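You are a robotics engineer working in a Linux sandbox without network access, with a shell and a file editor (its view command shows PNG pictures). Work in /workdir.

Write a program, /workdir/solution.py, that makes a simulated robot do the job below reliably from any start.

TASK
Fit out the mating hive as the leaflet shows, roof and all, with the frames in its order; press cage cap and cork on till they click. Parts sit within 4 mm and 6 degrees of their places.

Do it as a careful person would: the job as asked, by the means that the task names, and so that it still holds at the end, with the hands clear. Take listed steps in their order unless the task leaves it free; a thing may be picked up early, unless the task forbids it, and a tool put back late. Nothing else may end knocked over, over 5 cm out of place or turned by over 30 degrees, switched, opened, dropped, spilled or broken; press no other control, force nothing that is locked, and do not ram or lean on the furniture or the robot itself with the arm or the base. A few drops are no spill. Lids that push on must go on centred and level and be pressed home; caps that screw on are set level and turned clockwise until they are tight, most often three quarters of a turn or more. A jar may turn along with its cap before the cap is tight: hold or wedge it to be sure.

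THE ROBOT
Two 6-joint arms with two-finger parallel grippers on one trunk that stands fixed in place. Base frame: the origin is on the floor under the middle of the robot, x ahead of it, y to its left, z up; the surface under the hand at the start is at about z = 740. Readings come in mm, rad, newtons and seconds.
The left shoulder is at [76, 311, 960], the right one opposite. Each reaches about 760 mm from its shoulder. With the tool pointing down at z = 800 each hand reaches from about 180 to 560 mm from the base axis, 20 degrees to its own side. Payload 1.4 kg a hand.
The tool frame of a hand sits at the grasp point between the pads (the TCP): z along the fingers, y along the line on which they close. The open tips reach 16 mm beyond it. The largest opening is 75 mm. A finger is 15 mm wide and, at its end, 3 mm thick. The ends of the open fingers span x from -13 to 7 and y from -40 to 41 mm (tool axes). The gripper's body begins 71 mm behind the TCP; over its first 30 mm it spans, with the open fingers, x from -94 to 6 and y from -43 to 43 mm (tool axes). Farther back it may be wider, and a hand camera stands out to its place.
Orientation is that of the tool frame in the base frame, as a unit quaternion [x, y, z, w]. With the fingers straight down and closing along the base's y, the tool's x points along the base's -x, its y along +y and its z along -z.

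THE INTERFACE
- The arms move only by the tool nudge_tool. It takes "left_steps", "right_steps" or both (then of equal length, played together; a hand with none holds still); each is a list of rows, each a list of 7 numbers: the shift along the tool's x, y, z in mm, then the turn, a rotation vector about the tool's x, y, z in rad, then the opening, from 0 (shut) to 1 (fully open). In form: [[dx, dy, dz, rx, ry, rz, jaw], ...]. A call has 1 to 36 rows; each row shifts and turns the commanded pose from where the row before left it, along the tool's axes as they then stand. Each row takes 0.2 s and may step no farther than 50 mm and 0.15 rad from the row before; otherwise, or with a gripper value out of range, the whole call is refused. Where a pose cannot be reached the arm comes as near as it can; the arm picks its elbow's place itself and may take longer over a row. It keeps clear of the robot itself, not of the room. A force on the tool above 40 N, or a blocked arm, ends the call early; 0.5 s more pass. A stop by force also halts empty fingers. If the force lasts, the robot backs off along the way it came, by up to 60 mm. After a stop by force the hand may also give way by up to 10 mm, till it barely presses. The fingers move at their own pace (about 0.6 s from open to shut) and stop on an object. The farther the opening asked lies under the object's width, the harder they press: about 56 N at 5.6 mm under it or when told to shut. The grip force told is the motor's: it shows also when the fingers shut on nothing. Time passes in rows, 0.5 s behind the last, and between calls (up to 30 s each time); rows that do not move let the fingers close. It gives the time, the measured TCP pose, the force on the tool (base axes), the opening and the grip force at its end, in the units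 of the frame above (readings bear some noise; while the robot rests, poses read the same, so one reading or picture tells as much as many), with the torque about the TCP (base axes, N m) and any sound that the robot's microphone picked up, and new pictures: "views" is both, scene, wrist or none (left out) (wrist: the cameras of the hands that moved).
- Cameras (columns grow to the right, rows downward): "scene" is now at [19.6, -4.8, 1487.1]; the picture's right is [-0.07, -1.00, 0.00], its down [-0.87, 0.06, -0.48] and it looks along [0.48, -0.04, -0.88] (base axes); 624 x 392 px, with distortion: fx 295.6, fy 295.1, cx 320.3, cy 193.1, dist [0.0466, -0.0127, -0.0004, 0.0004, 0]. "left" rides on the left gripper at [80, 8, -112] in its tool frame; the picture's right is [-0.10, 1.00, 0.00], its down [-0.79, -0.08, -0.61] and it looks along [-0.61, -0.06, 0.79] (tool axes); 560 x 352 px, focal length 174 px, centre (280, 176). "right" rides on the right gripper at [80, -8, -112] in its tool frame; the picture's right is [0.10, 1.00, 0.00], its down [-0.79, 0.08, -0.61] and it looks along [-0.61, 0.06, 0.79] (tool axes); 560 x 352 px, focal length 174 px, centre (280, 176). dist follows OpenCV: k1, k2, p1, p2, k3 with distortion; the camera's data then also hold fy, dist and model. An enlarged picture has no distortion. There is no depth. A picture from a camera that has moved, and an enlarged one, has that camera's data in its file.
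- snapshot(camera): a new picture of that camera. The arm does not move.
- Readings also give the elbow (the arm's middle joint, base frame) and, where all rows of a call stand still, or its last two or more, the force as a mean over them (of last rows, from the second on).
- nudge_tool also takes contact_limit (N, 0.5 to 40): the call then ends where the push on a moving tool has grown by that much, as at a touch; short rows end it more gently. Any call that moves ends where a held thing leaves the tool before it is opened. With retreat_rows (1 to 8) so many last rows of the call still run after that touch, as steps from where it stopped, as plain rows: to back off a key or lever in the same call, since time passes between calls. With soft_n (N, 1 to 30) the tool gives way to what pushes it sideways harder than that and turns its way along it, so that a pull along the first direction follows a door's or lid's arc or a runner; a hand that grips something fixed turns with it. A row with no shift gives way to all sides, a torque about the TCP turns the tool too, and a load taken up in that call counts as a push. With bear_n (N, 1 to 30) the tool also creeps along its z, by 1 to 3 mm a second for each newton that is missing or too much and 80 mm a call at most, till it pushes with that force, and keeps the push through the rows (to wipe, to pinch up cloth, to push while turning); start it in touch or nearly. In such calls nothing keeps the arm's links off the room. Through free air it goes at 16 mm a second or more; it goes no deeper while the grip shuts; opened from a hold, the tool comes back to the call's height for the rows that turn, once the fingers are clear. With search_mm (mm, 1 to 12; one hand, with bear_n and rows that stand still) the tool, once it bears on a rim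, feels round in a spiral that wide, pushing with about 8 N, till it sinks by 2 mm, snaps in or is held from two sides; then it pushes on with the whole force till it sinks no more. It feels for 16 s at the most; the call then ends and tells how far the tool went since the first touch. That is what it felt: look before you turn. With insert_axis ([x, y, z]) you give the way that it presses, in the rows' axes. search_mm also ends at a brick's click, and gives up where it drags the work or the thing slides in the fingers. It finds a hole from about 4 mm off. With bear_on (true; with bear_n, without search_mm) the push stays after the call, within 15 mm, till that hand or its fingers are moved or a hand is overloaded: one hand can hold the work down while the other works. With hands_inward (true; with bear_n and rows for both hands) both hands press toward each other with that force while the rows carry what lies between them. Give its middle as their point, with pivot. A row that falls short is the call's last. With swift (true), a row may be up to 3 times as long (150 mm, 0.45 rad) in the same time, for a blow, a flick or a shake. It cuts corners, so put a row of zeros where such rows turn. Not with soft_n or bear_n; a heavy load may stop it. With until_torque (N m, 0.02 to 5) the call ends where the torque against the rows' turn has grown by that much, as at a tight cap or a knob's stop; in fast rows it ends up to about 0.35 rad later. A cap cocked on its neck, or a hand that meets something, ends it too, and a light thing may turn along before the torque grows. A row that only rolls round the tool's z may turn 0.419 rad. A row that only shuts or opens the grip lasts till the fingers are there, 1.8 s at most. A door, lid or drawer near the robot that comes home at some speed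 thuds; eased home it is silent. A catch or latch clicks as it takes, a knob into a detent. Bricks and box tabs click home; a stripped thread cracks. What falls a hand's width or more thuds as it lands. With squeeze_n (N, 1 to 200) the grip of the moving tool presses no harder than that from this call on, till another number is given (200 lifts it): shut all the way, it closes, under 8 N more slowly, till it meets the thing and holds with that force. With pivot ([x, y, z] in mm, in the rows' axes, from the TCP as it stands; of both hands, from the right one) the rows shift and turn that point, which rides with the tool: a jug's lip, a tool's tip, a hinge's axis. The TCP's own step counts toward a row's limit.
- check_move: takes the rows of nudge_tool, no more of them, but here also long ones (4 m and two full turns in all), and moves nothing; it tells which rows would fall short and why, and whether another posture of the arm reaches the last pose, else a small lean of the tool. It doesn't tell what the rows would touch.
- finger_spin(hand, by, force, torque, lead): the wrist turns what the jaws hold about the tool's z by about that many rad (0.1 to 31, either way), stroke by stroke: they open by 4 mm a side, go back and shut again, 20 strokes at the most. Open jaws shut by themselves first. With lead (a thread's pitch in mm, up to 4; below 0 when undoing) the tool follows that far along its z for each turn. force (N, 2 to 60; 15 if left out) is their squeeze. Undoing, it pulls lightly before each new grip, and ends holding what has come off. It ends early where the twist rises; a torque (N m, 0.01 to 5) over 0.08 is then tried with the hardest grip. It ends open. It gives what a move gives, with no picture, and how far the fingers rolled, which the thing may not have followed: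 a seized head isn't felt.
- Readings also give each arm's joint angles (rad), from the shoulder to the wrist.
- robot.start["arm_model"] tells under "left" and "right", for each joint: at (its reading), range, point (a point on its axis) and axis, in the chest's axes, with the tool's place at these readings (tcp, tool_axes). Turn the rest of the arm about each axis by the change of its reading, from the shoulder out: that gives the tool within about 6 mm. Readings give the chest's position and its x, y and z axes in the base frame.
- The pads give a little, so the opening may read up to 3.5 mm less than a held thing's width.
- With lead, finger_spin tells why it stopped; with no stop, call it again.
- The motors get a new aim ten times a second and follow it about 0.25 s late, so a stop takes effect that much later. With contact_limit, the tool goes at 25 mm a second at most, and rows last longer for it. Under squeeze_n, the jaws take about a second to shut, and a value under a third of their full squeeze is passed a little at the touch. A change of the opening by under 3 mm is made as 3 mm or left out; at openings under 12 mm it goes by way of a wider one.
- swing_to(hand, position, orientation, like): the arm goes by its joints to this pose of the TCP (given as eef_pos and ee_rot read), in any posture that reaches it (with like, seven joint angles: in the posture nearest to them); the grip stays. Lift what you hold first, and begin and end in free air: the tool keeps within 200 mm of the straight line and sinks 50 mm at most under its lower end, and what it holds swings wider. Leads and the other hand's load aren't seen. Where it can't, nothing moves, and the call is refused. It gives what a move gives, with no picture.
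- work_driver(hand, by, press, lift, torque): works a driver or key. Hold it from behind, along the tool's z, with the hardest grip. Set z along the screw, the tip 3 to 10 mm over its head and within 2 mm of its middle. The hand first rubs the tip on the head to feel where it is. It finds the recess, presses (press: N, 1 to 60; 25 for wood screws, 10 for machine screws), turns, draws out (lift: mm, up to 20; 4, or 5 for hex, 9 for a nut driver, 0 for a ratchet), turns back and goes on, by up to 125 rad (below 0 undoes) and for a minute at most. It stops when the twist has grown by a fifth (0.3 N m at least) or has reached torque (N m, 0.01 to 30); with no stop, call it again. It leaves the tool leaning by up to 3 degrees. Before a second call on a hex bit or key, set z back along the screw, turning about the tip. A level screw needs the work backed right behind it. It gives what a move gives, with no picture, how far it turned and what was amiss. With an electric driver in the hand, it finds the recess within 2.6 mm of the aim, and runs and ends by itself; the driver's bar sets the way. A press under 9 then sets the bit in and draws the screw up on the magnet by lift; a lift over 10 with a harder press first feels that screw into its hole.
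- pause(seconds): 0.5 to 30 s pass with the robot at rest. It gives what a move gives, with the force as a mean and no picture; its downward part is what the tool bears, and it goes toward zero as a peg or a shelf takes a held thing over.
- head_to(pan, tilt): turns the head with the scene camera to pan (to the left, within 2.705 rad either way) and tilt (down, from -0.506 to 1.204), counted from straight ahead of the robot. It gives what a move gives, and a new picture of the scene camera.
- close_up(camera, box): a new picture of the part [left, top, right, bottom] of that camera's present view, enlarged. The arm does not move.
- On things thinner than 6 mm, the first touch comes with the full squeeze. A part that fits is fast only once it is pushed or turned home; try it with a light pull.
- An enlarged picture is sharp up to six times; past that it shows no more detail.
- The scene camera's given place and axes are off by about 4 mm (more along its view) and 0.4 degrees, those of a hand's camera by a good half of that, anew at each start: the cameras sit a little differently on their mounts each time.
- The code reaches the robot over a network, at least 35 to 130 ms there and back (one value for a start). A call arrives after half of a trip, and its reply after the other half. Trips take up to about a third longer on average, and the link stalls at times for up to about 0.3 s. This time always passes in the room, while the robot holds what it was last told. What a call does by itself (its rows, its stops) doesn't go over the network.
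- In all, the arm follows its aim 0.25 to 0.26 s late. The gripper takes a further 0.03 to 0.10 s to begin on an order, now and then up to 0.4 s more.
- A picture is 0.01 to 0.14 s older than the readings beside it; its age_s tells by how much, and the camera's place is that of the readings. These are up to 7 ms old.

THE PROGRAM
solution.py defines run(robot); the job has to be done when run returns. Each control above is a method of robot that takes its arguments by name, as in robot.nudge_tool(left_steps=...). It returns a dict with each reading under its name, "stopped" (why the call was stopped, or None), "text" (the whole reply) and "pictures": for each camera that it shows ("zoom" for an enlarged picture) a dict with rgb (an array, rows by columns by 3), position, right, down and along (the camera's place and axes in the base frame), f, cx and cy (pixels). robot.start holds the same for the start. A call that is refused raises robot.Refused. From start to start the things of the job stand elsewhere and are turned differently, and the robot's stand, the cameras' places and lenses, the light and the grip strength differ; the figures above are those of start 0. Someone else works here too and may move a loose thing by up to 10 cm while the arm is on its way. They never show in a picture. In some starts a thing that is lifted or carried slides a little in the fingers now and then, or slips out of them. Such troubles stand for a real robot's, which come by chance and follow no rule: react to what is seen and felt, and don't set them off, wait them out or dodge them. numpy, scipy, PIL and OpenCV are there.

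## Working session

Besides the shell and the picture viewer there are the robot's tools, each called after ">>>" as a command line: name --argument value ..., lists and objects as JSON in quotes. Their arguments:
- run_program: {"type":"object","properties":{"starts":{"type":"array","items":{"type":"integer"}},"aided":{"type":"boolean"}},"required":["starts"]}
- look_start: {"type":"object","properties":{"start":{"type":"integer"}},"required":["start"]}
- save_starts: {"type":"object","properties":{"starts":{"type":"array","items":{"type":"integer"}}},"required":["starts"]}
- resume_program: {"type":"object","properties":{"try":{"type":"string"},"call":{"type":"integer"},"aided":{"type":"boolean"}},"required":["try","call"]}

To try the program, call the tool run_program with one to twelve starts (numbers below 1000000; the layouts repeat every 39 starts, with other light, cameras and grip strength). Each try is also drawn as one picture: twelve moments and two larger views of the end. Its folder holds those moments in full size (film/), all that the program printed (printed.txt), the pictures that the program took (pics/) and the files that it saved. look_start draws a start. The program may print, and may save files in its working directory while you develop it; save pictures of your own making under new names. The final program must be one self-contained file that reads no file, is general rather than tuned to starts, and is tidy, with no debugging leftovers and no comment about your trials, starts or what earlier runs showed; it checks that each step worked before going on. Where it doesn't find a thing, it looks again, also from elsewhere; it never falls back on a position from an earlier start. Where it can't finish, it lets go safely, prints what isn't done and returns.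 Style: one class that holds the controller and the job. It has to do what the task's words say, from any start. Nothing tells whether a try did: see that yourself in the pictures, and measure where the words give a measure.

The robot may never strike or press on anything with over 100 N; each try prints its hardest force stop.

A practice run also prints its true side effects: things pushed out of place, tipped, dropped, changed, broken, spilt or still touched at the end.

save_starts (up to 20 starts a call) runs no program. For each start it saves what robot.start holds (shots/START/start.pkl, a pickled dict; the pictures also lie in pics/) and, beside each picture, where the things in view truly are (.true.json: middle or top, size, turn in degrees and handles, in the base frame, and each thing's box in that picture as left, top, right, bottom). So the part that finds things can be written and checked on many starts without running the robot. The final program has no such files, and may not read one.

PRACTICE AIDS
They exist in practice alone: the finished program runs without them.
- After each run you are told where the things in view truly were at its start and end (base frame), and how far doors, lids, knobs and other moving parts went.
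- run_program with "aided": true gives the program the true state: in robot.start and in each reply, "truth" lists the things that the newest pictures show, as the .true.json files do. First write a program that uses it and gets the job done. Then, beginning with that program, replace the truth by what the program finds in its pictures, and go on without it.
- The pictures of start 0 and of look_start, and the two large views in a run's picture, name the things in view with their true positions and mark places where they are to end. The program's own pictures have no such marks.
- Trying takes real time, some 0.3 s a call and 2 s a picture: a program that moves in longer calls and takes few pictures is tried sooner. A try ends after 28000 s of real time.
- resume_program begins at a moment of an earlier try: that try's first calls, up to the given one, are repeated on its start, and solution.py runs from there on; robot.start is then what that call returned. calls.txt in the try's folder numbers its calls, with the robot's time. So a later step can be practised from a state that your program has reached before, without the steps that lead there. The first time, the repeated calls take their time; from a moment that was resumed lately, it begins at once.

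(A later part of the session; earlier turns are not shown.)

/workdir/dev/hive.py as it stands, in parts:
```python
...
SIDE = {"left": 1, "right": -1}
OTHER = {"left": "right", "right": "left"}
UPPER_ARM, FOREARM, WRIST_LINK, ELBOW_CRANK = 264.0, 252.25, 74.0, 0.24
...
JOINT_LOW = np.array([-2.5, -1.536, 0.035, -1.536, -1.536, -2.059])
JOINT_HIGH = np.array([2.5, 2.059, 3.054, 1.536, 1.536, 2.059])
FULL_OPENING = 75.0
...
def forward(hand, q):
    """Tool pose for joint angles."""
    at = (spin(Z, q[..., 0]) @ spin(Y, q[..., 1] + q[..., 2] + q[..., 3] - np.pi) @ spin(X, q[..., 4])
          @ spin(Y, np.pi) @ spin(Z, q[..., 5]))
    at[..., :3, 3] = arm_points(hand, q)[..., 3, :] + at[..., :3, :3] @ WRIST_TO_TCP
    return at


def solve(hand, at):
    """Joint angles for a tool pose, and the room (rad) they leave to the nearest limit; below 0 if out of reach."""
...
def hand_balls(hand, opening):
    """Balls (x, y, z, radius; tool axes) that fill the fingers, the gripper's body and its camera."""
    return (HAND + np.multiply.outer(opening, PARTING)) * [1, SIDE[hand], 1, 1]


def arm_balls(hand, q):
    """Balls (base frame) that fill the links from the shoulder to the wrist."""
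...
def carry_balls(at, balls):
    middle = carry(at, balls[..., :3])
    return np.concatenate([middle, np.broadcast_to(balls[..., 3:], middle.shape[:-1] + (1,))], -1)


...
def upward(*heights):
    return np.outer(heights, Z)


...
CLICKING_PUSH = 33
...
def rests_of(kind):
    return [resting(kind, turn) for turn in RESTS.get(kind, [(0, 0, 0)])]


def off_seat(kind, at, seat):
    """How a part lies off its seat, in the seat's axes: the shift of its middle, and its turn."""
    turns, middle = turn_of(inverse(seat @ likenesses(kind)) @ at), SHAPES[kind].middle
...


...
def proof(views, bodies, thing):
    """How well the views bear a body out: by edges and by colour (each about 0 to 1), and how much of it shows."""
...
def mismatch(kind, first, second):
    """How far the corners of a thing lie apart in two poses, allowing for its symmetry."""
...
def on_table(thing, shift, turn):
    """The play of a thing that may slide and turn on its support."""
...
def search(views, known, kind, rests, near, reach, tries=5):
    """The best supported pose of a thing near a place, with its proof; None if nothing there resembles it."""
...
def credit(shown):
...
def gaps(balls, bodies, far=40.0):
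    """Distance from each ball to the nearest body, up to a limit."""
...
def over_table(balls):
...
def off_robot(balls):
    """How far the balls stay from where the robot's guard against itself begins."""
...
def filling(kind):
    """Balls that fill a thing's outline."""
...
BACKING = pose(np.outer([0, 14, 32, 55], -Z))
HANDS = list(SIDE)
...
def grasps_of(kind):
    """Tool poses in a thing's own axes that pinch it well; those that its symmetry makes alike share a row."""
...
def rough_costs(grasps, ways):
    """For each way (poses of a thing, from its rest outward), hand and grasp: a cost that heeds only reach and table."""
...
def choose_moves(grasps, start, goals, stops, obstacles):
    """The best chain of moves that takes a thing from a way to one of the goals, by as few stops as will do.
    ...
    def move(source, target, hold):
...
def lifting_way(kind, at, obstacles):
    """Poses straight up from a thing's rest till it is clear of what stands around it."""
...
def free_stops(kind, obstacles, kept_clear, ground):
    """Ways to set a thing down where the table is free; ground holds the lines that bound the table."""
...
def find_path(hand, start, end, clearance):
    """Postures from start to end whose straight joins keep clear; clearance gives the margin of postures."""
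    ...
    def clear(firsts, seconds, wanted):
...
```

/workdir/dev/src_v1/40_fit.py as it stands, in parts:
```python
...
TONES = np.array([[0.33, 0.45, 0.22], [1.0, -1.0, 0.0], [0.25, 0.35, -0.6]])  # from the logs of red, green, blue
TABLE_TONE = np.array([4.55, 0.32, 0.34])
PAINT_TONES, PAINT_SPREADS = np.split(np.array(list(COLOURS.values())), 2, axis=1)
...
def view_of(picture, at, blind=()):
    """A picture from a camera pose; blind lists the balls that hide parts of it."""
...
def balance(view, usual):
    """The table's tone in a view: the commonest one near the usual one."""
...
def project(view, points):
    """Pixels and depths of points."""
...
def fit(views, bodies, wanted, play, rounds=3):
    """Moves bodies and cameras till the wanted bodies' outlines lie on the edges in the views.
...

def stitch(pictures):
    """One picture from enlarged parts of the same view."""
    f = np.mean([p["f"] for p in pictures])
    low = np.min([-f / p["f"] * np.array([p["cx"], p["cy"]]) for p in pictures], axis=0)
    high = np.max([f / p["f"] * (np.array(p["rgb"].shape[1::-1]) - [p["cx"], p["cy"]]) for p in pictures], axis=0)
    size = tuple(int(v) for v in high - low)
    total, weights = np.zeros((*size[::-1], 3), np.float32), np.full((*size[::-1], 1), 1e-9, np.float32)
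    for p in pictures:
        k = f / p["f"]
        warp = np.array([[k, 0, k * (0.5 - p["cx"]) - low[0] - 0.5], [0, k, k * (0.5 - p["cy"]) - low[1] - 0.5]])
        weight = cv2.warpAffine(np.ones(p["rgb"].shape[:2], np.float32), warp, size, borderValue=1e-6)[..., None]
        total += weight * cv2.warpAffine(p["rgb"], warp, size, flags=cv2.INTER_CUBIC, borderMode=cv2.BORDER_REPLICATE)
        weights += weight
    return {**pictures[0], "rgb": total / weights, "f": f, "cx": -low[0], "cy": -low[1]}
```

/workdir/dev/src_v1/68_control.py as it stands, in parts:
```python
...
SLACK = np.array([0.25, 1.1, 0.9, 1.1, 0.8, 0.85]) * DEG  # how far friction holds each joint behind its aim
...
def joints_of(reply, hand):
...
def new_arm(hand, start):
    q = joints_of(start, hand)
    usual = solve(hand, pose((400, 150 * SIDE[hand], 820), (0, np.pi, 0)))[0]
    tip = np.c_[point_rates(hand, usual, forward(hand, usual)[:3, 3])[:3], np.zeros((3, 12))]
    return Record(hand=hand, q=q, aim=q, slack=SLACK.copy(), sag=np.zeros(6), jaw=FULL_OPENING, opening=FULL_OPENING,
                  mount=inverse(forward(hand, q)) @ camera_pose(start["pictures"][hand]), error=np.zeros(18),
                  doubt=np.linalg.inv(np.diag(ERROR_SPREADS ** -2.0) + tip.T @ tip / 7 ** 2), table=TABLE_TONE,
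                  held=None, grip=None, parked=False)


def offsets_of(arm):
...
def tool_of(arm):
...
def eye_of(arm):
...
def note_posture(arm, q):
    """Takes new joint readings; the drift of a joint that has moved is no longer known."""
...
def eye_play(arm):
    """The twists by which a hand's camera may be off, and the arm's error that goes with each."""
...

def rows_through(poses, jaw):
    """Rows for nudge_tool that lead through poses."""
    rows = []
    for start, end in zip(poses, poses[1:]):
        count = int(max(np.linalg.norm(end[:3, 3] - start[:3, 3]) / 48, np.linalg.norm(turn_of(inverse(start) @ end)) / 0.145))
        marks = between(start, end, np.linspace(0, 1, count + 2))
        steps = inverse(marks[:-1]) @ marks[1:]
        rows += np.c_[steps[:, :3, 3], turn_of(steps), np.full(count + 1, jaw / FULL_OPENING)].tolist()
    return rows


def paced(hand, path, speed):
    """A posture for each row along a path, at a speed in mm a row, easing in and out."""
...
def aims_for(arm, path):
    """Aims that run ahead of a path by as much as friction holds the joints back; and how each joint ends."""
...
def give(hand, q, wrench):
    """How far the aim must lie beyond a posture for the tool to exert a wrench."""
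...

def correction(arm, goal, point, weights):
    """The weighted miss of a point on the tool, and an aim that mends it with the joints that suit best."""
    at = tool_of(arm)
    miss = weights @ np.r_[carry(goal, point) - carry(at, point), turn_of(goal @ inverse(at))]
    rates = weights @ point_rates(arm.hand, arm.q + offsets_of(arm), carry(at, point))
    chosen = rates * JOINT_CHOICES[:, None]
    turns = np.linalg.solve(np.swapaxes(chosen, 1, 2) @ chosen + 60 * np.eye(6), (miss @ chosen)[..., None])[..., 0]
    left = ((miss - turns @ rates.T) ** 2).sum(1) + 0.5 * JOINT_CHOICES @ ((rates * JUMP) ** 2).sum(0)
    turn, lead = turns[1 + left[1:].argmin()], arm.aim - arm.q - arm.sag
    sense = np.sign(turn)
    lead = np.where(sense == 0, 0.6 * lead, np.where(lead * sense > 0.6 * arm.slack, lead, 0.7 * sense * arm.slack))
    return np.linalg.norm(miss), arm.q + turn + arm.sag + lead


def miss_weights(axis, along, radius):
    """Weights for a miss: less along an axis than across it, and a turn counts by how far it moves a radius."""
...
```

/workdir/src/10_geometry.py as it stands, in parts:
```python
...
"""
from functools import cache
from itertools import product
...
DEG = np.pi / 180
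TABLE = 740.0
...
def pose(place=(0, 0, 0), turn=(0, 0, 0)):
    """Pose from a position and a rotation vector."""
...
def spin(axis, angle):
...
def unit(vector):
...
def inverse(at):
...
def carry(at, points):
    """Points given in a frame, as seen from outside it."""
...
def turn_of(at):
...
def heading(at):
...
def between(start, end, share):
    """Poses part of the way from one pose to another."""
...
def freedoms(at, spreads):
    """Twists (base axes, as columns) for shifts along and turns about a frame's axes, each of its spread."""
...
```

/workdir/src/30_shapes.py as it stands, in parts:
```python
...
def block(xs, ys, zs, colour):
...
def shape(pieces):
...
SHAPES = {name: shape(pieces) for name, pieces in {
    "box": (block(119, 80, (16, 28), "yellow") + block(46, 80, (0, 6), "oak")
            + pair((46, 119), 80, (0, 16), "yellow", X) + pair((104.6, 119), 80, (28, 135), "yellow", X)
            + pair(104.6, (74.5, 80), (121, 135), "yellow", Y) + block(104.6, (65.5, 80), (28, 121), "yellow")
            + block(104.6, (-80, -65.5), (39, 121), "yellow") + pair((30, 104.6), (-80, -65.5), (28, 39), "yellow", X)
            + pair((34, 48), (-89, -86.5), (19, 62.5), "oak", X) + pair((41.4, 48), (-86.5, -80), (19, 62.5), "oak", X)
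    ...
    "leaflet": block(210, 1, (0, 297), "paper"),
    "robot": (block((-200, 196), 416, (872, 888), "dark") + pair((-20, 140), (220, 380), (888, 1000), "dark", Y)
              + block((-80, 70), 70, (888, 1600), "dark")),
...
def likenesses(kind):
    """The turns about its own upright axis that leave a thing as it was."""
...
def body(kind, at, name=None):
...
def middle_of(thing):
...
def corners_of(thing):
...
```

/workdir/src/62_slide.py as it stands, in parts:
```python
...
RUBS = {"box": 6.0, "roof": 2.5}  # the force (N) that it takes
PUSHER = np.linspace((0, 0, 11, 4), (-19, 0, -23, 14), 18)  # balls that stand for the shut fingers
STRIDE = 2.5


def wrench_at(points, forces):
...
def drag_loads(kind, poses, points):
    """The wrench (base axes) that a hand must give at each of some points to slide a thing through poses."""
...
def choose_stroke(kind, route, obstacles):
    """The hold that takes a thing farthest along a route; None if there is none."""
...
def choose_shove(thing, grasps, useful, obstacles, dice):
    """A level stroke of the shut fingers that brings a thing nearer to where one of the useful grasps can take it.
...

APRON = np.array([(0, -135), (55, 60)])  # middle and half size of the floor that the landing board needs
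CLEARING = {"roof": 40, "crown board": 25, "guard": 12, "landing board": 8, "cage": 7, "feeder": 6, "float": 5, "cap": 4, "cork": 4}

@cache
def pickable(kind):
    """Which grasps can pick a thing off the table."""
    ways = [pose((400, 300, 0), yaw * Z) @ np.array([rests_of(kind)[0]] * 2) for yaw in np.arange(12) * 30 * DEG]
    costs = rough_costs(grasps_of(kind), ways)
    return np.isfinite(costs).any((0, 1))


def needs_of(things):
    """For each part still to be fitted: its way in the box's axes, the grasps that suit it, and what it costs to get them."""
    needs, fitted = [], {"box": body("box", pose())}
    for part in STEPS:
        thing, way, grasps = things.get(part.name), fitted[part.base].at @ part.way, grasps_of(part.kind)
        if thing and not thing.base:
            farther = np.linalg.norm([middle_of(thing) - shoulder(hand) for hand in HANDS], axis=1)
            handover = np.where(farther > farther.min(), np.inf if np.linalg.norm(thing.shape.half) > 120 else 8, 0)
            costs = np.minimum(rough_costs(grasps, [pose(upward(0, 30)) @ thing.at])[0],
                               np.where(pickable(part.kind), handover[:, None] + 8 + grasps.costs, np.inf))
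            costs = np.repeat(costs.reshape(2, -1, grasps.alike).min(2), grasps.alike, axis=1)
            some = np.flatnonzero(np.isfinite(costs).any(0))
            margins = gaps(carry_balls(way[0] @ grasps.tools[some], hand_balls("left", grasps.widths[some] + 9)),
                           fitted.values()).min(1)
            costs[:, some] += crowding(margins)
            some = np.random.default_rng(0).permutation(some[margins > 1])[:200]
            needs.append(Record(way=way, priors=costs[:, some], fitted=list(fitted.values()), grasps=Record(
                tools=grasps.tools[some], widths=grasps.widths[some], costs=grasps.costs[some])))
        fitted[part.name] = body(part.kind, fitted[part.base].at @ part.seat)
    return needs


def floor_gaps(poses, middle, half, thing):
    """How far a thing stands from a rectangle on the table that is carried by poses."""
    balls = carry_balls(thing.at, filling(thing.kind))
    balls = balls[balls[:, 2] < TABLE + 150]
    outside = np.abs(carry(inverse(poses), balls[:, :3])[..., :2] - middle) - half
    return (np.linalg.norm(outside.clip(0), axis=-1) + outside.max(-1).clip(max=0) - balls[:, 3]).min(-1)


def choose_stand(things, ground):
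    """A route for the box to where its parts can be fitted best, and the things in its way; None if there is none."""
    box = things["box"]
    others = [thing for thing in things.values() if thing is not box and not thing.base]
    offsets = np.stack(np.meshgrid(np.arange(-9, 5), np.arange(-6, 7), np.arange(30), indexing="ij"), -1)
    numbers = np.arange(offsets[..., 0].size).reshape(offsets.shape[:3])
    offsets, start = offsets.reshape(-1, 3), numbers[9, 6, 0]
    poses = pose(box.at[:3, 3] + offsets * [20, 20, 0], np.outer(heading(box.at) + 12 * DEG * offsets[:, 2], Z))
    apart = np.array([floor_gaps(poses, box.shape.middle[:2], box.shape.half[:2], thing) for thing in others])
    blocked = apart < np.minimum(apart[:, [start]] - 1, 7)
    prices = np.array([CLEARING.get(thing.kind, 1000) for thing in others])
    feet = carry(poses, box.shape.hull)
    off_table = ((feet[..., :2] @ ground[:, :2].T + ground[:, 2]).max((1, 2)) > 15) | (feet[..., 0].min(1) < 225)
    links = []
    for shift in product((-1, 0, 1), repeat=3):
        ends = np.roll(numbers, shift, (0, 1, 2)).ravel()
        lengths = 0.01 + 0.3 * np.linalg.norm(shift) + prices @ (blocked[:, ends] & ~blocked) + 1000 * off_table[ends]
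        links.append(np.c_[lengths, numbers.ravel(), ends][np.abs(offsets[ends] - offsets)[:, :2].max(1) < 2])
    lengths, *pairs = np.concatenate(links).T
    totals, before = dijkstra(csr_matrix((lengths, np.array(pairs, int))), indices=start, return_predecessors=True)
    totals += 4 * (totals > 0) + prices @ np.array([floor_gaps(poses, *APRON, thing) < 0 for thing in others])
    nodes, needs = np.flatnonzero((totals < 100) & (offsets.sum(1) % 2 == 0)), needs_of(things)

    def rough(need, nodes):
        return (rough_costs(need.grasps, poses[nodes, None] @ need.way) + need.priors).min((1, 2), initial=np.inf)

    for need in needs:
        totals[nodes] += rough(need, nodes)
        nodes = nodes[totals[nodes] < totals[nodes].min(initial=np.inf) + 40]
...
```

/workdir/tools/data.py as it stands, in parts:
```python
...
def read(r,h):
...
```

```bash
cd /workdir && sed -i 's/np.inf if np.linalg.norm(thing.shape.half) > 120 else 8, 0)/np.inf if np.linalg.norm(thing.shape.half) > 120 else 14, 0)/' src/62_slide.py && python3 - <<'E'
p='/workdir/src/68_control.py'; s=open(p).read()
s=s.replace('''                  held=None, grip=None, parked=False)''','''                  lens=view_of(start["pictures"][hand], pose()), held=None, grip=None, first_grip=None, parked=False)''')
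open(p,'w').write(s)
E
cat > src/70_robot.py <<'E'
# ---------------------------------------------------------------- the controller and the job

PARKING = {hand: pose((130, 560 * side, 1000), (0, np.pi, 0)) for hand, side in SIDE.items()}


class HiveFitter:
    """Keeps track of the arms and of the things on the table, and fits out the hive.

    A move that goes wrong raises RuntimeError; the job then frees its hands, looks again and plans anew.
    """

    def __init__(self, robot):
        self.robot = robot
        self.arms = {hand: new_arm(hand, robot.start) for hand in HANDS}
        self.head = None
        self.things = {}
        self.ground = None
        self.clicked = set()
        self.heard = ""
        self.dice = np.random.default_rng(0)

    def obstacles(self, *but):
        return [thing for thing in self.things.values() if not any(thing is other for other in but)]

    def riders(self, base):
        """A thing and all that has been fitted on it."""
        return [base] + [rider for thing in self.things.values() if thing.base == base.name for rider in self.riders(thing)]

    def shift(self, thing, at):
        change = at @ inverse(thing.at)
        for rider in self.riders(thing):
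            rider.at = change @ rider.at

    # ------------------------------------------------------------ moving

    def order(self, control, **arguments):
        """Calls one of the robot's controls and takes in the readings."""
        try:
            reply = getattr(self.robot, control)(**arguments)
        except self.robot.Refused as refusal:
            raise RuntimeError(f"{control} was refused: {refusal}") from refusal
        for hand, arm in self.arms.items():
            if hand + "_opening" in reply:
                note_posture(arm, joints_of(reply, hand))
                arm.opening = reply[hand + "_opening"]
                if arm.held:
                    arm.held.at = tool_of(arm) @ arm.grip
        self.heard += "".join(line for line in reply.get("text", "").splitlines() if line.startswith("heard"))
        return reply

    def swing(self, arm, aim):
        at = forward(arm.hand, aim)
        self.order("swing_to", hand=arm.hand, position=at[:3, 3].tolist(),
                   orientation=Rotation.from_matrix(at[:3, :3]).as_quat().tolist())
        arm.aim = aim

    def relax(self, arm):
        """Sets an arm's aim to where it is, so that it presses on nothing."""
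        self.swing(arm, within_limits(arm.q + arm.sag))

    def nudge(self, arm, aims, **options):
        aims = within_limits(aims)
        rows = rows_through(forward(arm.hand, np.r_[[arm.aim], aims]), arm.jaw)
        arm.aim, arm.parked = aims[-1], False
        for first in range(0, len(rows), 36):
            reply = self.order("nudge_tool", **{arm.hand + "_steps": rows[first:first + 36]}, **options)
            if reply["stopped"]:
                self.relax(arm)
                raise RuntimeError(f"the {arm.hand} arm was {reply['stopped']}")

    def drive(self, arm, path, speed, loads=None):
        """Leads an arm along postures. loads gives the wrenches for tool poses in touch; in free air it learns its lag."""
        start = arm.q
        path = paced(arm.hand, np.r_[[start], path - offsets_of(arm)], speed)
        aims, senses = aims_for(arm, path)
        if loads:
            path = np.r_[[start], path] + offsets_of(arm)
            aims += [give(arm.hand, q, wrench) for q, wrench in zip(path, loads(forward(arm.hand, path)))]
        self.nudge(arm, aims)
        if not loads:
            lag = (arm.aim - arm.q - arm.sag - senses * arm.slack) * (senses * (arm.q - start) > 0.03)
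            arm.slack = (arm.slack + 0.1 * senses * lag).clip(0.5 * SLACK, 2 * SLACK)
            arm.sag = arm.sag + (0.5 if arm.held else 0.1) * lag

    def glide(self, arm, poses, speed=12, loads=None):
        """Leads the tool in straight lines through poses."""
        corners = [tool_of(arm), *poses]
        line = np.concatenate([between(a, b, np.linspace(0, 1, 7)[1:]) for a, b in zip(corners, corners[1:])])
        path, room = solve(arm.hand, line)
        if room.min() < -0.04:
            raise RuntimeError(f"the {arm.hand} arm doesn't reach")
        self.drive(arm, path, speed, loads)

    def settle(self, arm, goal, point, weights, within, tries=5):
        """Corrects the arm till a point on the tool is where the goal would put it."""
        for _ in range(tries):
            miss, aim = correction(arm, goal, point, weights)
            if miss < within:
                return
            self.nudge(arm, [(arm.aim + aim) / 2, aim])

    def travel(self, arm, goal, opening=None):
        """Takes the tool through free air to a pose, the other arm out of its way."""
        if goal is not PARKING[arm.hand]:
            self.park(self.arms[OTHER[arm.hand]])
        arm.jaw = arm.jaw if opening is None else min(opening, FULL_OPENING)
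        own, obstacles = hand_balls(arm.hand, max(arm.opening, arm.jaw)), self.obstacles(arm.held)
        if arm.held:
            own = np.r_[own, carry_balls(arm.grip, filling(arm.held.kind))]

        def clearance(postures):
            balls = np.concatenate([carry_balls(forward(arm.hand, postures), own),
                                    arm_balls(arm.hand, postures)[..., 3:, :]], -2)
            sides = (780 - np.abs(balls[..., 1]) - balls[..., 3]).min(-1)
            return np.min([gaps(balls, obstacles).min(-1), over_table(balls), off_robot(balls) + 12, sides], axis=0)

        end, room = solve(arm.hand, goal)
        path = find_path(arm.hand, arm.q + offsets_of(arm), end, clearance) if room > -0.02 else None
        if path is None:
            raise RuntimeError(f"the {arm.hand} arm finds no way")
        self.drive(arm, np.concatenate([np.linspace(a, b, 6)[1:] for a, b in zip(path, path[1:])]), 26 if arm.held else 34)

    def park(self, arm):
        if not arm.parked:
            self.travel(arm, PARKING[arm.hand])
            arm.parked = True

    def set_jaws(self, arm, opening):
        arm.jaw = min(opening, FULL_OPENING)
        self.nudge(arm, [arm.aim] * 2)
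E
cat > src/72_look.py <<'E'

    # ------------------------------------------------------------ looking

    def blind_balls(self):
        return np.concatenate([np.r_[carry_balls(tool_of(arm), hand_balls(hand, arm.opening)) + [0, 0, 0, 2],
                                     arm_balls(hand, arm.q + offsets_of(arm)) + [0, 0, 0, 12]]
                               for hand, arm in self.arms.items()])

    def hand_view(self, arm, focus=None):
        """A picture from a hand, enlarged around some points if they are given."""
        arm.lens.at = eye_of(arm)
        if focus is None:
            picture = self.order("snapshot", camera=arm.hand)["pictures"][arm.hand]
        else:
            picture = self.order("close_up", camera=arm.hand, box=box_around(arm.lens, focus, 1.5, 3.2))["pictures"]["zoom"]
        view = view_of(picture, eye_of(arm), self.blind_balls())
        view.table = arm.table = balance(view, arm.table)
        view.play, view.errors = eye_play(arm)
        return view

    def head_view(self, focus):
        """A picture from the head, enlarged around some points."""
        picture = self.order("close_up", camera="scene", box=box_around(self.head, focus, 2, 6))["pictures"]["zoom"]
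        view = view_of(picture, self.head.at, self.blind_balls())
        view.table = balance(view, self.head.table)
        view.play = freedoms(view.at, [1.5, 1.5, 1.5, 0.12 * DEG, 0.12 * DEG, 0.12 * DEG])
        return view

    def match(self, views, carrier=None, unsure=None, loose=None, width=1):
        """Fits the views' cameras and the things in them to each other; the first view is the carrier's.

        An unsure thing may have slid, a loose one may also be tilted or raised; width widens all that.
        What the views don't bear out stays as it was known.
        """
        def distance(thing):
            least = np.inf
            for view in views:
                pixels, depth = project(view, np.r_[corners_of(thing), [middle_of(thing)]])
                least = min(least, depth[(depth > 20) & ((pixels > 0) & (pixels < view.size)).all(1)].min(initial=np.inf) / view.f)
            return least

        held = carrier and carrier.held
        chief = [thing for thing in (held, unsure, loose) if thing]
        others = sorted((thing for thing in self.obstacles(*chief) if thing.kind != "leaflet"), key=distance)
        wanted = chief + [thing for thing in others[:8] if distance(thing) < 2.5]
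        play = [([view] + [held] * bool(held and view is views[0]), view.play) for view in views]
        for thing in wanted:
            radius = np.linalg.norm(thing.shape.half)
            if thing is held:
                play.append(([thing], width * freedoms(tool_of(carrier), [2.5, 1.2, 2.5, 1.5 * DEG, 4 * DEG, 1.5 * DEG])))
            elif thing is loose:
                play.append(([thing], width * freedoms(pose(middle_of(thing)), [2.5, 2.5, 2.5] + [min(2.5 / radius, 0.06)] * 3)))
            else:
                spread = 3 * width if thing is unsure else 0.4 if thing.base else 0.8
                play.append((self.riders(thing), on_table(thing, spread, spread / radius)[1]))
        before = [thing.at for thing in wanted]
        result = fit(views, list(self.things.values()), wanted, play)
        for thing, at in zip(wanted, before):
            if support(result, thing) < 0.2 and not thing.base:
                self.shift(thing, at)
        return result

    def best_match(self, views, trials, judge):
        """Tries ways to match views, each from what was known, till one is well borne out; keeps the best."""
        members = [*views, *self.things.values()]
        known, best = [member.at for member in members], None
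        for prepare in trials:
            for member, at in zip(members, known):
                member.at = at
            result = prepare()
            result.merit, result.poses = judge(result), [member.at for member in members]
            best = result if not best or result.merit > best.merit + 0.03 else best
            if best.merit > WELL_BORNE:
                break
        for member, at in zip(members, best.poses):
            member.at = at
        return best

    def look(self, arm, focus=None, unsure=None, loose=None, guesses=(), with_head=False):
        """Takes a picture from a hand and learns from it where the hand, its load and the things around are.

        guesses are other poses that the unsure or loose thing may have. Gives the fit.
        """
        views, chief = [self.hand_view(arm, focus)], unsure or loose
        if with_head:
            views.append(self.head_view(np.concatenate([corners_of(thing) for thing in (arm.held, chief) if thing])))

        def trial(width, at=None):
            if at is not None:
                self.shift(chief, at)
            if arm.held:
                arm.held.at = tool_of(arm) @ arm.first_grip
            return self.match(views, arm, unsure, loose, width)

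        def judge(result):
            return np.mean([support(result, thing) for thing in (arm.held, chief) if thing] or [support(result)])

        trials = [partial(trial, 1), *[partial(trial, 1, at) for at in guesses], partial(trial, 3)]
        result = self.best_match(views, trials, judge)
        if support(result) > 0.2:
            errors = views[0].errors
            arm.error = arm.error + errors @ result.amounts[:6]
            arm.doubt = arm.doubt - 0.9 * errors @ (np.eye(6) - result.covariance[:6, :6]) @ errors.T
        if arm.held:
            if support(result, arm.held) > 0.25:
                arm.grip = inverse(tool_of(arm)) @ arm.held.at
            if mismatch(arm.held.kind, arm.grip, arm.first_grip) > 8:
                arm.first_grip = arm.grip
            arm.held.at = tool_of(arm) @ arm.grip
        result.views = views
        return result

    def sight(self, arm, thing, **options):
        """Looks at a thing that the hand is about to work on; it may have been moved meanwhile."""
        before = thing.at
        result = self.look(arm, unsure=thing, **options)
        if support(result, thing) < WELL_BORNE and not thing.base:
            self.refind(thing, result.views, 125)
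        if mismatch(thing.kind, thing.at, before) > 22:
            raise RuntimeError(f"the {thing.name} isn't where it was")

    def refind(self, thing, views, reach):
        """Searches views for a thing that has slid from its known place; gives how well its pose is then borne out."""
        others, centre = self.obstacles(*self.riders(thing)), pose(middle_of(thing) * [1, 1, 0])
        rest = spin(Z, -heading(thing.at)) @ inverse(centre) @ thing.at
        known = credit(proof(views, others + [thing], thing))
        found = search(views, others, thing.kind, [rest], centre[:2, 3], (reach, reach))
        if found and credit(found.proof) > max(known + 0.08, 0.3):
            turns = found.at @ likenesses(thing.kind)
            self.shift(thing, turns[np.linalg.norm(turn_of(turns @ inverse(thing.at)), axis=1).argmin()])
            return credit(found.proof)
        return known
E
cat > src/75_handle.py <<'E'

    # ------------------------------------------------------------ taking and putting

    def pinch(self, thing, move):
        """Brings the fingers round a thing and shuts them."""
        arm = self.arms[move.hand]
        self.travel(arm, thing.at @ move.tool @ BACKING[-1], move.openings[0])
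        self.sight(arm, thing)
        weights = miss_weights((thing.at @ move.tool)[:3, 2], 0.7, 25)
        self.glide(arm, [thing.at @ move.tool @ BACKING[2]])
        self.settle(arm, thing.at @ move.tool @ BACKING[2], 8 * Z, weights, 2.5, 2)
        self.sight(arm, thing, focus=around(thing.at @ move.tool, 45))
        goal = thing.at @ move.tool
        self.settle(arm, goal @ BACKING[2], 8 * Z, weights, 1.6, 4)
        for target in (goal @ BACKING[1], goal):
            self.glide(arm, [target], 6, no_loads)
            if (inverse(target) @ tool_of(arm))[2, 3] < -7:
                raise RuntimeError(f"the fingers met something by the {thing.name}")
        self.settle(arm, goal, 8 * Z, weights, 1.6, 3)
        self.set_jaws(arm, 0)
        if abs(arm.opening - move.width + 1) > min(3.5, move.width / 2 + 0.5):
            raise RuntimeError(f"the {thing.name} isn't between the fingers")
        return arm

    def take(self, thing, move):
        """Grasps a thing and lifts it clear."""
        arm = self.pinch(thing, move)
        off = inverse(tool_of(arm)) @ thing.at @ move.tool
        for rider in self.riders(thing):
            rider.base = None
        arm.held, arm.width = thing, arm.opening
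        arm.grip = arm.first_grip = pose(off[:3, 3] * [1, 0, 1], turn_of(off) * Y) @ inverse(move.tool)
        if len(move.leave) > 1:
            self.glide(arm, pose(move.leave[1:, :3, 3] - move.leave[0, :3, 3]) @ tool_of(arm))
        return arm

    def let_go(self, arm, opening):
        """Opens the fingers and draws them back."""
        self.relax(arm)
        arm.held = None
        self.set_jaws(arm, opening)
        arm.sag = np.zeros(6)
        self.glide(arm, tool_of(arm) @ BACKING[1:])

    def feed(self, arm, at, point):
        """Brings the held thing to a pose in short strides; tells whether a point of it got there unhindered."""
        goal, point = at @ inverse(arm.grip), carry(arm.grip, point)
        way = carry(goal, point) - carry(tool_of(arm), point)
        count = int(np.linalg.norm(way) / 14) + 1
        for left in np.arange(count)[::-1] / count:
            target = pose(-left * way) @ goal
            self.glide(arm, [target], 5, no_loads)
            if (carry(target, point) - carry(tool_of(arm), point)) @ unit(way) > 5.5:
                return False
        return True

    def press(self, arm, force, till_click):
        """Pushes with the fingers, harder and harder up to a force."""
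        for newtons in np.arange(np.linalg.norm(force), 0, -7)[::-1]:
            if till_click and clicked(self.heard):
                break
            wrench = wrench_at(tool_of(arm)[:3, 3], newtons * unit(force))
            aim = arm.q + arm.sag + give(arm.hand, arm.q + offsets_of(arm), wrench)
            self.nudge(arm, [(arm.aim + aim) / 2, aim, aim])

    def set_down(self, arm, way, opening):
        """Puts the held thing on the table."""
        thing = arm.held
        self.travel(arm, way[-1] @ inverse(arm.grip))
        self.look(arm)
        self.glide(arm, [way[1] @ inverse(arm.grip)], 8)
        self.settle(arm, way[1] @ inverse(arm.grip), carry(arm.grip, thing.shape.middle), miss_weights(Z, 0.5, 60), 2, 3)
        self.feed(arm, pose(-2.5 * Z) @ way[0], thing.shape.middle)
        self.let_go(arm, opening)
        thing.at = pose((middle_of(thing) - carry(way[0], thing.shape.middle)) * [1, 1, 0]) @ way[0]
        self.sight(arm, thing)

    def insert(self, arm, part, way, gates, engaged):
        """Brings the held part in along its way (in its base's axes); where it catches, it is drawn back and aimed anew."""
        thing, base = arm.held, self.things[part.base]
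        inward = unit(way[0, :3, 3] - way[1, :3, 3])
        aside = np.array([X, np.cross(inward, X)])
        weights = miss_weights(base.at[:3, :3] @ inward, 0.35, max(np.linalg.norm(thing.shape.half[:2]), 25))
        covers = np.linalg.norm(thing.shape.half) > 120

        def line_up(at, point, within):
            """Looks and corrects till a point of the part stays where a pose in the base's axes wants it."""
            for turn in range(4):
                miss = correction(arm, base.at @ at @ inverse(arm.grip), carry(arm.grip, point), weights)[0]
                if turn and miss < 1.3 * within:
                    break
                self.settle(arm, base.at @ at @ inverse(arm.grip), carry(arm.grip, point), weights, within if turn else 2.5)
                if turn < 3:
                    self.look(arm, np.r_[corners_of(thing), around(thing.at @ pose(point), 40)], unsure=base, with_head=covers)

        self.heard = ""
        for number, gate in enumerate(sorted(gates, reverse=True)):
            point, beyond = gates[gate], max([other for other in gates if other < gate], default=0)
            for attempt in range(8):
                dither = pose(1.1 * attempt ** 0.5 * np.array([np.cos(2.4 * attempt), np.sin(2.4 * attempt)]) @ aside)
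                if attempt or not engaged:
                    self.glide(arm, [base.at @ dither @ way[gate] @ inverse(arm.grip)], 8, no_loads)
                    line_up(dither @ way[gate], point, 1.6 if covers or beyond else 1.0)
                else:
                    squared = base.at @ way[0]
                    squared[:3, 3] += carry(thing.at, point) - carry(squared, point)
                    self.glide(arm, [squared @ inverse(arm.grip)], 4, no_loads)
                if self.feed(arm, base.at @ (way[beyond] if beyond else pose(1.5 * inward) @ dither @ way[0]), point):
                    break
            else:
                raise RuntimeError(f"the {thing.name} doesn't go in")
        if np.allclose(way[0, :3, 3], part.seat[:3, 3], atol=1):
            self.press(arm, base.at[:3, :3] @ inward * part.push, part.push == CLICKING_PUSH)
        if clicked(self.heard):
            self.clicked.add(part.name)
E
cat > src/77_slide.py <<'E'

    # ------------------------------------------------------------ sliding

    def drag(self, thing, route):
        """Pinches a thing and slides it along as much of a route as one hold allows."""
        stroke = choose_stroke(thing.kind, route, self.obstacles(thing))
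        if not stroke:
            raise RuntimeError(f"no hand can slide the {thing.name}")
        arm = self.pinch(thing, stroke)
        grip = inverse(tool_of(arm)) @ thing.at
        try:
            self.glide(arm, stroke.join[1:] @ inverse(grip), 8,
                       lambda tools: drag_loads(thing.kind, tools @ grip, carry(tools, 10 * Z)))
        finally:
            at = tool_of(arm) @ grip
            self.shift(thing, pose((*at[:2, 3], TABLE), heading(at) * Z))
        self.let_go(arm, stroke.openings[1])
        self.sight(arm, thing)

    def shove(self, thing, stroke):
        """Moves a thing with a stroke of the shut fingers."""
        arm, way = self.arms[stroke.hand], inverse(thing.at) @ stroke.way
        change = inverse(thing.at) @ stroke.end
        self.travel(arm, stroke.way[0] @ BACKING[-1], 0)
        self.sight(arm, thing)
        way = thing.at @ way
        direction = unit(way[-1, :3, 3] - way[0, :3, 3])
        self.glide(arm, [way[0] @ BACKING[1]], 8)
        self.settle(arm, way[0] @ BACKING[1], 12 * Z, miss_weights(Z, 1, 15), 2, 3)
        self.glide(arm, way[:1], 6, no_loads)
        force = RUBS.get(thing.kind, 0.4) * (direction - 0.4 * Z)
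        self.glide(arm, way[1:], 6, lambda tools: wrench_at(carry(tools, 10 * Z), force))
        start, thing.at = thing.at, thing.at @ change
        self.glide(arm, pose(-5 * direction) @ way[-1] @ BACKING[[1, 3]])
        result = self.look(arm, unsure=thing, guesses=between(start, thing.at, [0.75, 0.5, 0]))
        if support(result, thing) < WELL_BORNE + 0.15:
            self.refind(thing, result.views, 70)
E
cat > src/78_job.py <<'E'

    # ------------------------------------------------------------ the job

    def stops_for(self, thing, kept_clear=()):
        """Ways to set a thing down that leave the floor before the entrance free."""
        apron = body("apron", self.things["box"].at)
        return free_stops(thing.kind, self.obstacles(thing), [apron, *kept_clear], self.ground)

    def plan(self, thing, goals, ignored=()):
        obstacles = self.obstacles(thing, *ignored)
        return choose_moves(grasps_of(thing.kind), lifting_way(thing.kind, thing.at, obstacles), goals,
                            partial(self.stops_for, thing), obstacles)

    def move_to_stop(self, thing, move):
        self.set_down(self.take(thing, move), move.join, move.openings[1])

    def bring_in_reach(self, thing, goal=None):
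        """Shoves a thing toward where a hand can take it, best with a grasp that suits the goal; tells whether it could."""
        grasps, obstacles = grasps_of(thing.kind), self.obstacles(thing)
        useful = np.tile(np.isfinite(rough_costs(grasps, turned_about(thing))).any((0, 1)), (2, 1))
        choices = [useful]
        if goal is not None:
            balls = carry_balls(goal[0] @ grasps.tools, hand_balls("left", grasps.widths + 9))
            suited = np.isfinite(rough_costs(grasps, [goal])[0]) & (gaps(balls, obstacles).min(1) > 1)
            choices.insert(0, useful & np.repeat(suited.reshape(2, -1, grasps.alike).any(2), grasps.alike, axis=1))
        for useful in choices if thing.kind in SHOVABLE else ():
            stroke = useful.any() and choose_shove(thing, grasps, useful, obstacles, self.dice)
            if stroke:
                self.shove(thing, stroke)
                return True
        return False

    def clear_away(self, thing, kept_clear):
        """Takes a loose thing a step toward a place where it is out of the way; tells whether it could."""
        moves = self.plan(thing, self.stops_for(thing, kept_clear))
        if moves:
            self.move_to_stop(thing, moves[0])
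        return bool(moves)

    def place_box(self):
        """Turns and slides the box toward where the arms can work on it; tells whether it already stands there."""
        stand = choose_stand(self.things, self.ground)
        if not stand:
            raise RuntimeError("there is no place where the box can be fitted out")
        for thing in stand.blockers[:1]:
            if not (self.clear_away(thing, [body("box", at) for at in stand.route] + [body("apron", stand.route[-1])])
                    or self.bring_in_reach(thing)):
                raise RuntimeError(f"the {thing.name} is in the box's way")
            return False
        if len(stand.route) > 1:
            self.drag(self.things["box"], smoothed(stand.route))
        return len(stand.route) == 1

    def make_room(self, thing, goal):
        """Clears away a loose thing that keeps the hand from a part or its seat; tells whether it could."""
        ends = np.array([[*middle_of(thing), 0], [*goal[-1, :3, 3], 0]])
        loose = [other for other in self.obstacles(thing) if other.kind in CLEARING and not other.base]
        loose = sorted((other for other in loose if gaps(ends, [other], 200.0).min() < 200),
                       key=lambda other: CLEARING[other.kind])
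        moves = self.plan(thing, [goal], loose)
        if not moves:
            return False
        for other in loose[::-1]:
            fewer = [kept for kept in loose if kept is not other]
            without = self.plan(thing, [goal], fewer)
            loose, moves = (fewer, without) if without else (loose, moves)
        hands = [body("hand", way[k] @ move.tool) for move in moves for way in (move.leave, move.join) for k in (0, -1)]
        return any(self.clear_away(other, hands) for other in loose)

    def is_fitted(self, part):
        thing = self.things[part.name]
        shift, turn = off_seat(part.kind, thing.at, self.things[part.base].at @ part.seat)
        return (np.linalg.norm(shift[:2]) < 3.2 and abs(shift[2]) < 4.5 and np.linalg.norm(turn) < 5 * DEG
                and (part.push < CLICKING_PUSH or part.name in self.clicked))

    def fit_part(self, part):
        """Takes a part a step toward its seat; tells whether it is there."""
        thing, base = self.things[part.name], self.things[part.base]
        seat, gate = base.at @ part.seat, min(part.gates)
        engaged = np.linalg.norm(off_seat(part.kind, thing.at, seat)[0]) < np.linalg.norm(part.way[gate, :3, 3] - part.seat[:3, 3]) + 8
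        if engaged:
            way, gates = np.array([part.seat, pose(part.way[gate, :3, 3])]), {1: part.gates[gate]}
            moves = choose_moves(grasps_of(part.kind), thing.at[None], [base.at @ way], list, self.obstacles(thing))
        else:
            way, gates = part.way, part.gates
            moves = self.plan(thing, [base.at @ way])
        if not moves or len(moves) > 1:
            if moves:
                self.move_to_stop(thing, moves[0])
            elif not (self.make_room(thing, base.at @ way) or self.bring_in_reach(thing, base.at @ way)):
                raise RuntimeError(f"no hand can bring the {part.name} to its place")
            return False
        way = inverse(base.at) @ moves[0].join
        arm = self.take(thing, moves[0])
        if not engaged:
            self.travel(arm, base.at @ way[-1] @ inverse(arm.grip))
            self.sight(arm, base, with_head=np.linalg.norm(thing.shape.half) > 120)
            self.glide(arm, base.at @ way[:max(gates):-1] @ inverse(arm.grip))
        self.insert(arm, part, way, gates, engaged)
        self.let_go(arm, moves[0].openings[1])
        return self.inspect(arm, part)

    def inspect(self, arm, part):
        """Looks at a part that has just been put; tells whether it sits right."""
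        thing, base = self.things[part.name], self.things[part.base]
        seats = base.at @ part.seat @ likenesses(part.kind)
        seat = seats[np.linalg.norm(turn_of(seats @ inverse(thing.at)), axis=1).argmin()]
        result = self.look(arm, np.r_[corners_of(thing), around(seat, 30)], loose=thing, guesses=[seat],
                           with_head=np.linalg.norm(thing.shape.half) > 120)
        if support(result, thing) < 0.2:
            raise RuntimeError(f"the {part.name} doesn't show at its place")
        if not self.is_fitted(part):
            return False
        shift, turn = off_seat(part.kind, thing.at, base.at @ part.seat)
        thing.at, thing.base = base.at @ part.seat @ pose(shift * [1, 1, 0], turn * Z), part.base
        return True
E
python3 - <<'E'
p='/workdir/src/10_geometry.py'; s=open(p).read()
s=s.replace("from functools import cache","from functools import cache, partial")
open(p,'w').write(s)
p='/workdir/src/68_control.py'; s=open(p).read()
s=s.replace('''def rows_through''','''def within_limits(aims):
    return np.clip(aims, np.maximum(JOINT_LOW + 0.012, [-9, -9, ELBOW_CRANK + 0.1, -9, -9, -9]), JOINT_HIGH - 0.012)


def rows_through''')
s=s.replace('''def correction(''','''def no_loads(tools):
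    return np.zeros((len(tools), 6))


def clicked(heard):
    return "snap" in heard or "click" in heard


def correction(''')
open(p,'w').write(s)
p='/workdir/src/40_fit.py'; s=open(p).read()
s=s.replace('''def stitch(''','''def support(result, *things):
    """How well a fit bears some things out, or all of them."""
    shares, counts = np.reshape([result.borne[thing.name] for thing in things] or list(result.borne.values()), (-1, 2)).T
    return shares @ counts / (counts.sum() + 8)


def around(at, reach):
    return at[:3, 3] + reach * np.r_[np.eye(3), -np.eye(3)]


def box_around(view, points, least, most):
    """The part of a view to enlarge, within limits, so that it shows some points."""
    pixels = project(view, points)[0].clip(0, view.size)
    half = view.size / 2 * np.clip((1.15 * np.ptp(pixels, axis=0) / view.size).max(), 1 / most, 1 / least)
    middle = ((pixels.min(0) + pixels.max(0)) / 2).clip(half, view.size - half)
    return np.r_[middle - half, middle + half].round().astype(int).tolist()


def stitch(''')
s=s.replace("TABLE_TONE = np","WELL_BORNE = 0.42\nTABLE_TONE = np")
open(p,'w').write(s)
p='/workdir/src/30_shapes.py'; s=open(p).read()
s=s.replace('''    "robot": (''','''    "apron": block(60, (-200, -80), (0, 100), "table"),
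    "hand": block((-95, 100), 45, (-200, -50), "dark") + block((-40, 10), 30, (-50, 16), "dark"),
    "robot": (''')
open(p,'w').write(s)
p='/workdir/src/62_slide.py'; s=open(p).read()
s=s.replace('''STRIDE = 2.5
''','''STRIDE = 2.5
SHOVABLE = ("guard", "landing board", "roof", "crown board")
''')
s=s.replace('''APRON = np.array([(0, -135), (55, 60)])  # middle and half size of the floor that the landing board needs
''','')
s=s.replace("def floor_gaps(poses, middle, half, thing):\n    \"\"\"How far a thing stands from a rectangle on the table that is carried by poses.\"\"\"\n","def floor_gaps(kind, poses, thing):\n    \"\"\"How far a thing stands from the floor that another one would cover in some poses.\"\"\"\n    middle, half = SHAPES[kind].middle[:2], SHAPES[kind].half[:2]\n")
s=s.replace("floor_gaps(poses, box.shape.middle[:2], box.shape.half[:2], thing)",'floor_gaps("box", poses, thing)').replace("floor_gaps(poses, *APRON, thing)",'floor_gaps("apron", poses, thing)')
a=s.index('@cache\ndef pickable'); b=s.index('def needs_of')
s=s[:a]+'''def turned_about(thing):
    """Ways of a thing as it lies, were it turned all round at a handy place."""
    level = pose(middle_of(thing) * [-1, -1, 0]) @ thing.at
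    return pose((400, 300, 0), np.outer(np.arange(12) * 30 * DEG, Z))[:, None] @ np.array([level, level])


'''+s[b:]
s=s.replace('''            costs = np.minimum(rough_costs(grasps, [pose(upward(0, 30)) @ thing.at])[0],
                               np.where(pickable(part.kind),''','''            pickable = np.isfinite(rough_costs(grasps, turned_about(body(part.kind, rests_of(part.kind)[0])))).any((0, 1))
            costs = np.minimum(rough_costs(grasps, [pose(upward(0, 30)) @ thing.at])[0],
                               np.where(pickable,''')
s=s.replace('''def choose_stand''','''def smoothed(route):
    """A route with its corners rounded off."""
    fine = np.concatenate([route[:1]] + [between(a, b, np.array([0.5, 1])) for a, b in zip(route, route[1:])])
    return np.array([fine[0], *[between(a, b, 0.5) for a, b in zip(fine, fine[2:])], fine[-1]])


def choose_stand''')
open(p,'w').write(s)
E
python3 build.py && python3 -c "
import sys; sys.path.insert(0,'dev'); import hive"
```

```text
(no output)
```

```bash
cd /workdir && ls -la && ls src dev tools runs && wc -l src/*.py && cat build.py
```

```text
total 128
drwxr-xr-x 10 agent agent  4096 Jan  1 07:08 .
drwxr-xr-x 22 root  root   4096 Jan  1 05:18 ..
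-rw-r--r--  1 agent agent   296 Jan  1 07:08 build.py
drwxr-xr-x  4 agent agent  4096 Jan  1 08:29 dev
drwxr-xr-x  2 agent agent  4096 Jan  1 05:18 pics
drwxr-xr-x 62 agent agent  4096 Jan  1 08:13 runs
drwxr-xr-x 42 agent agent  4096 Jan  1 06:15 shots
-rw-r--r--  1 agent agent 79328 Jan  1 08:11 solution.py
drwxr-xr-x  2 agent agent  4096 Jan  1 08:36 src
drwxr-xr-x  3 agent agent  4096 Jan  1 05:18 start0
drwxr-xr-x  2 agent agent  4096 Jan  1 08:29 tools
drwxr-xr-x  2 agent agent  4096 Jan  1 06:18 view
dev:
__pycache__
exp1.py
exp2.py
exp3.py
exp4.py
exp_ctl.py
exp_probe.py
headfit.pkl
hive.py
hooks.py
kin.py
layouts.pkl
parts.py
src_v1
vis.py
wristfit.pkl

runs:
002_start1
004_start0
005_start0
005_start1
006_start1
006_start2
006_start9
007_start0
008_start0
008_start11
009_start18
009_start22
010_start0
010_start1
010_start10
010_start11
010_start2
010_start3
010_start4
010_start5
010_start6
010_start7
010_start8
010_start9
011_start0
012_start0
013_start0
013_start1
013_start12
013_start14
013_start15
013_start16
013_start2
013_start20
013_start26
013_start29
014_start0
014_start1
014_start2
014_start3
015_start3
016_start0
016_start20
016_start31
016_start9
017_start14
017_start20
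017_start31
017_start38
018_start12
018_start51
019_start12
020_start0
020_start27
020_start28
020_start4
021_start23
021_start27
021_start28
021_start4

src:
10_geometry.py
20_arm.py
30_shapes.py
35_steps.py
40_fit.py
50_find.py
60_plan.py
62_slide.py
68_control.py
70_robot.py
72_look.py
75_handle.py
77_slide.py
78_job.py

tools:
b1.py
bundle.py
data.py
fr.py
fr2.py
fr3.py
fr4.py
g1.py
g2.py
g3.py
g4.py
lg.sh
looks.py
meas.py
mont.py
p1.py
p2.py
p3.py
pr.py
s1.py
stiff.py
sum.py
sum2.py
t1.py
t2.py
t3.py
t4.py
t5.py
t6.py
t7.py
    95 src/10_geometry.py
    88 src/20_arm.py
   134 src/30_shapes.py
    52 src/35_steps.py
   247 src/40_fit.py
   155 src/50_find.py
   286 src/60_plan.py
   205 src/62_slide.py
   132 src/68_control.py
   130 src/70_robot.py
   132 src/72_look.py
   115 src/75_handle.py
    37 src/77_slide.py
   116 src/78_job.py
  1924 total
import glob,sys
text=''.join(open(f).read() for f in sorted(glob.glob('/workdir/src/*.py')))
open('/workdir/dev/hive.py','w').write(text)
if len(sys.argv)>1:
    open('/workdir/solution.py','w').write(text+''.join('\n\n'+open('/workdir/dev/'+a+'.py').read() for a in sys.argv[1:] if a!='clean'))
```

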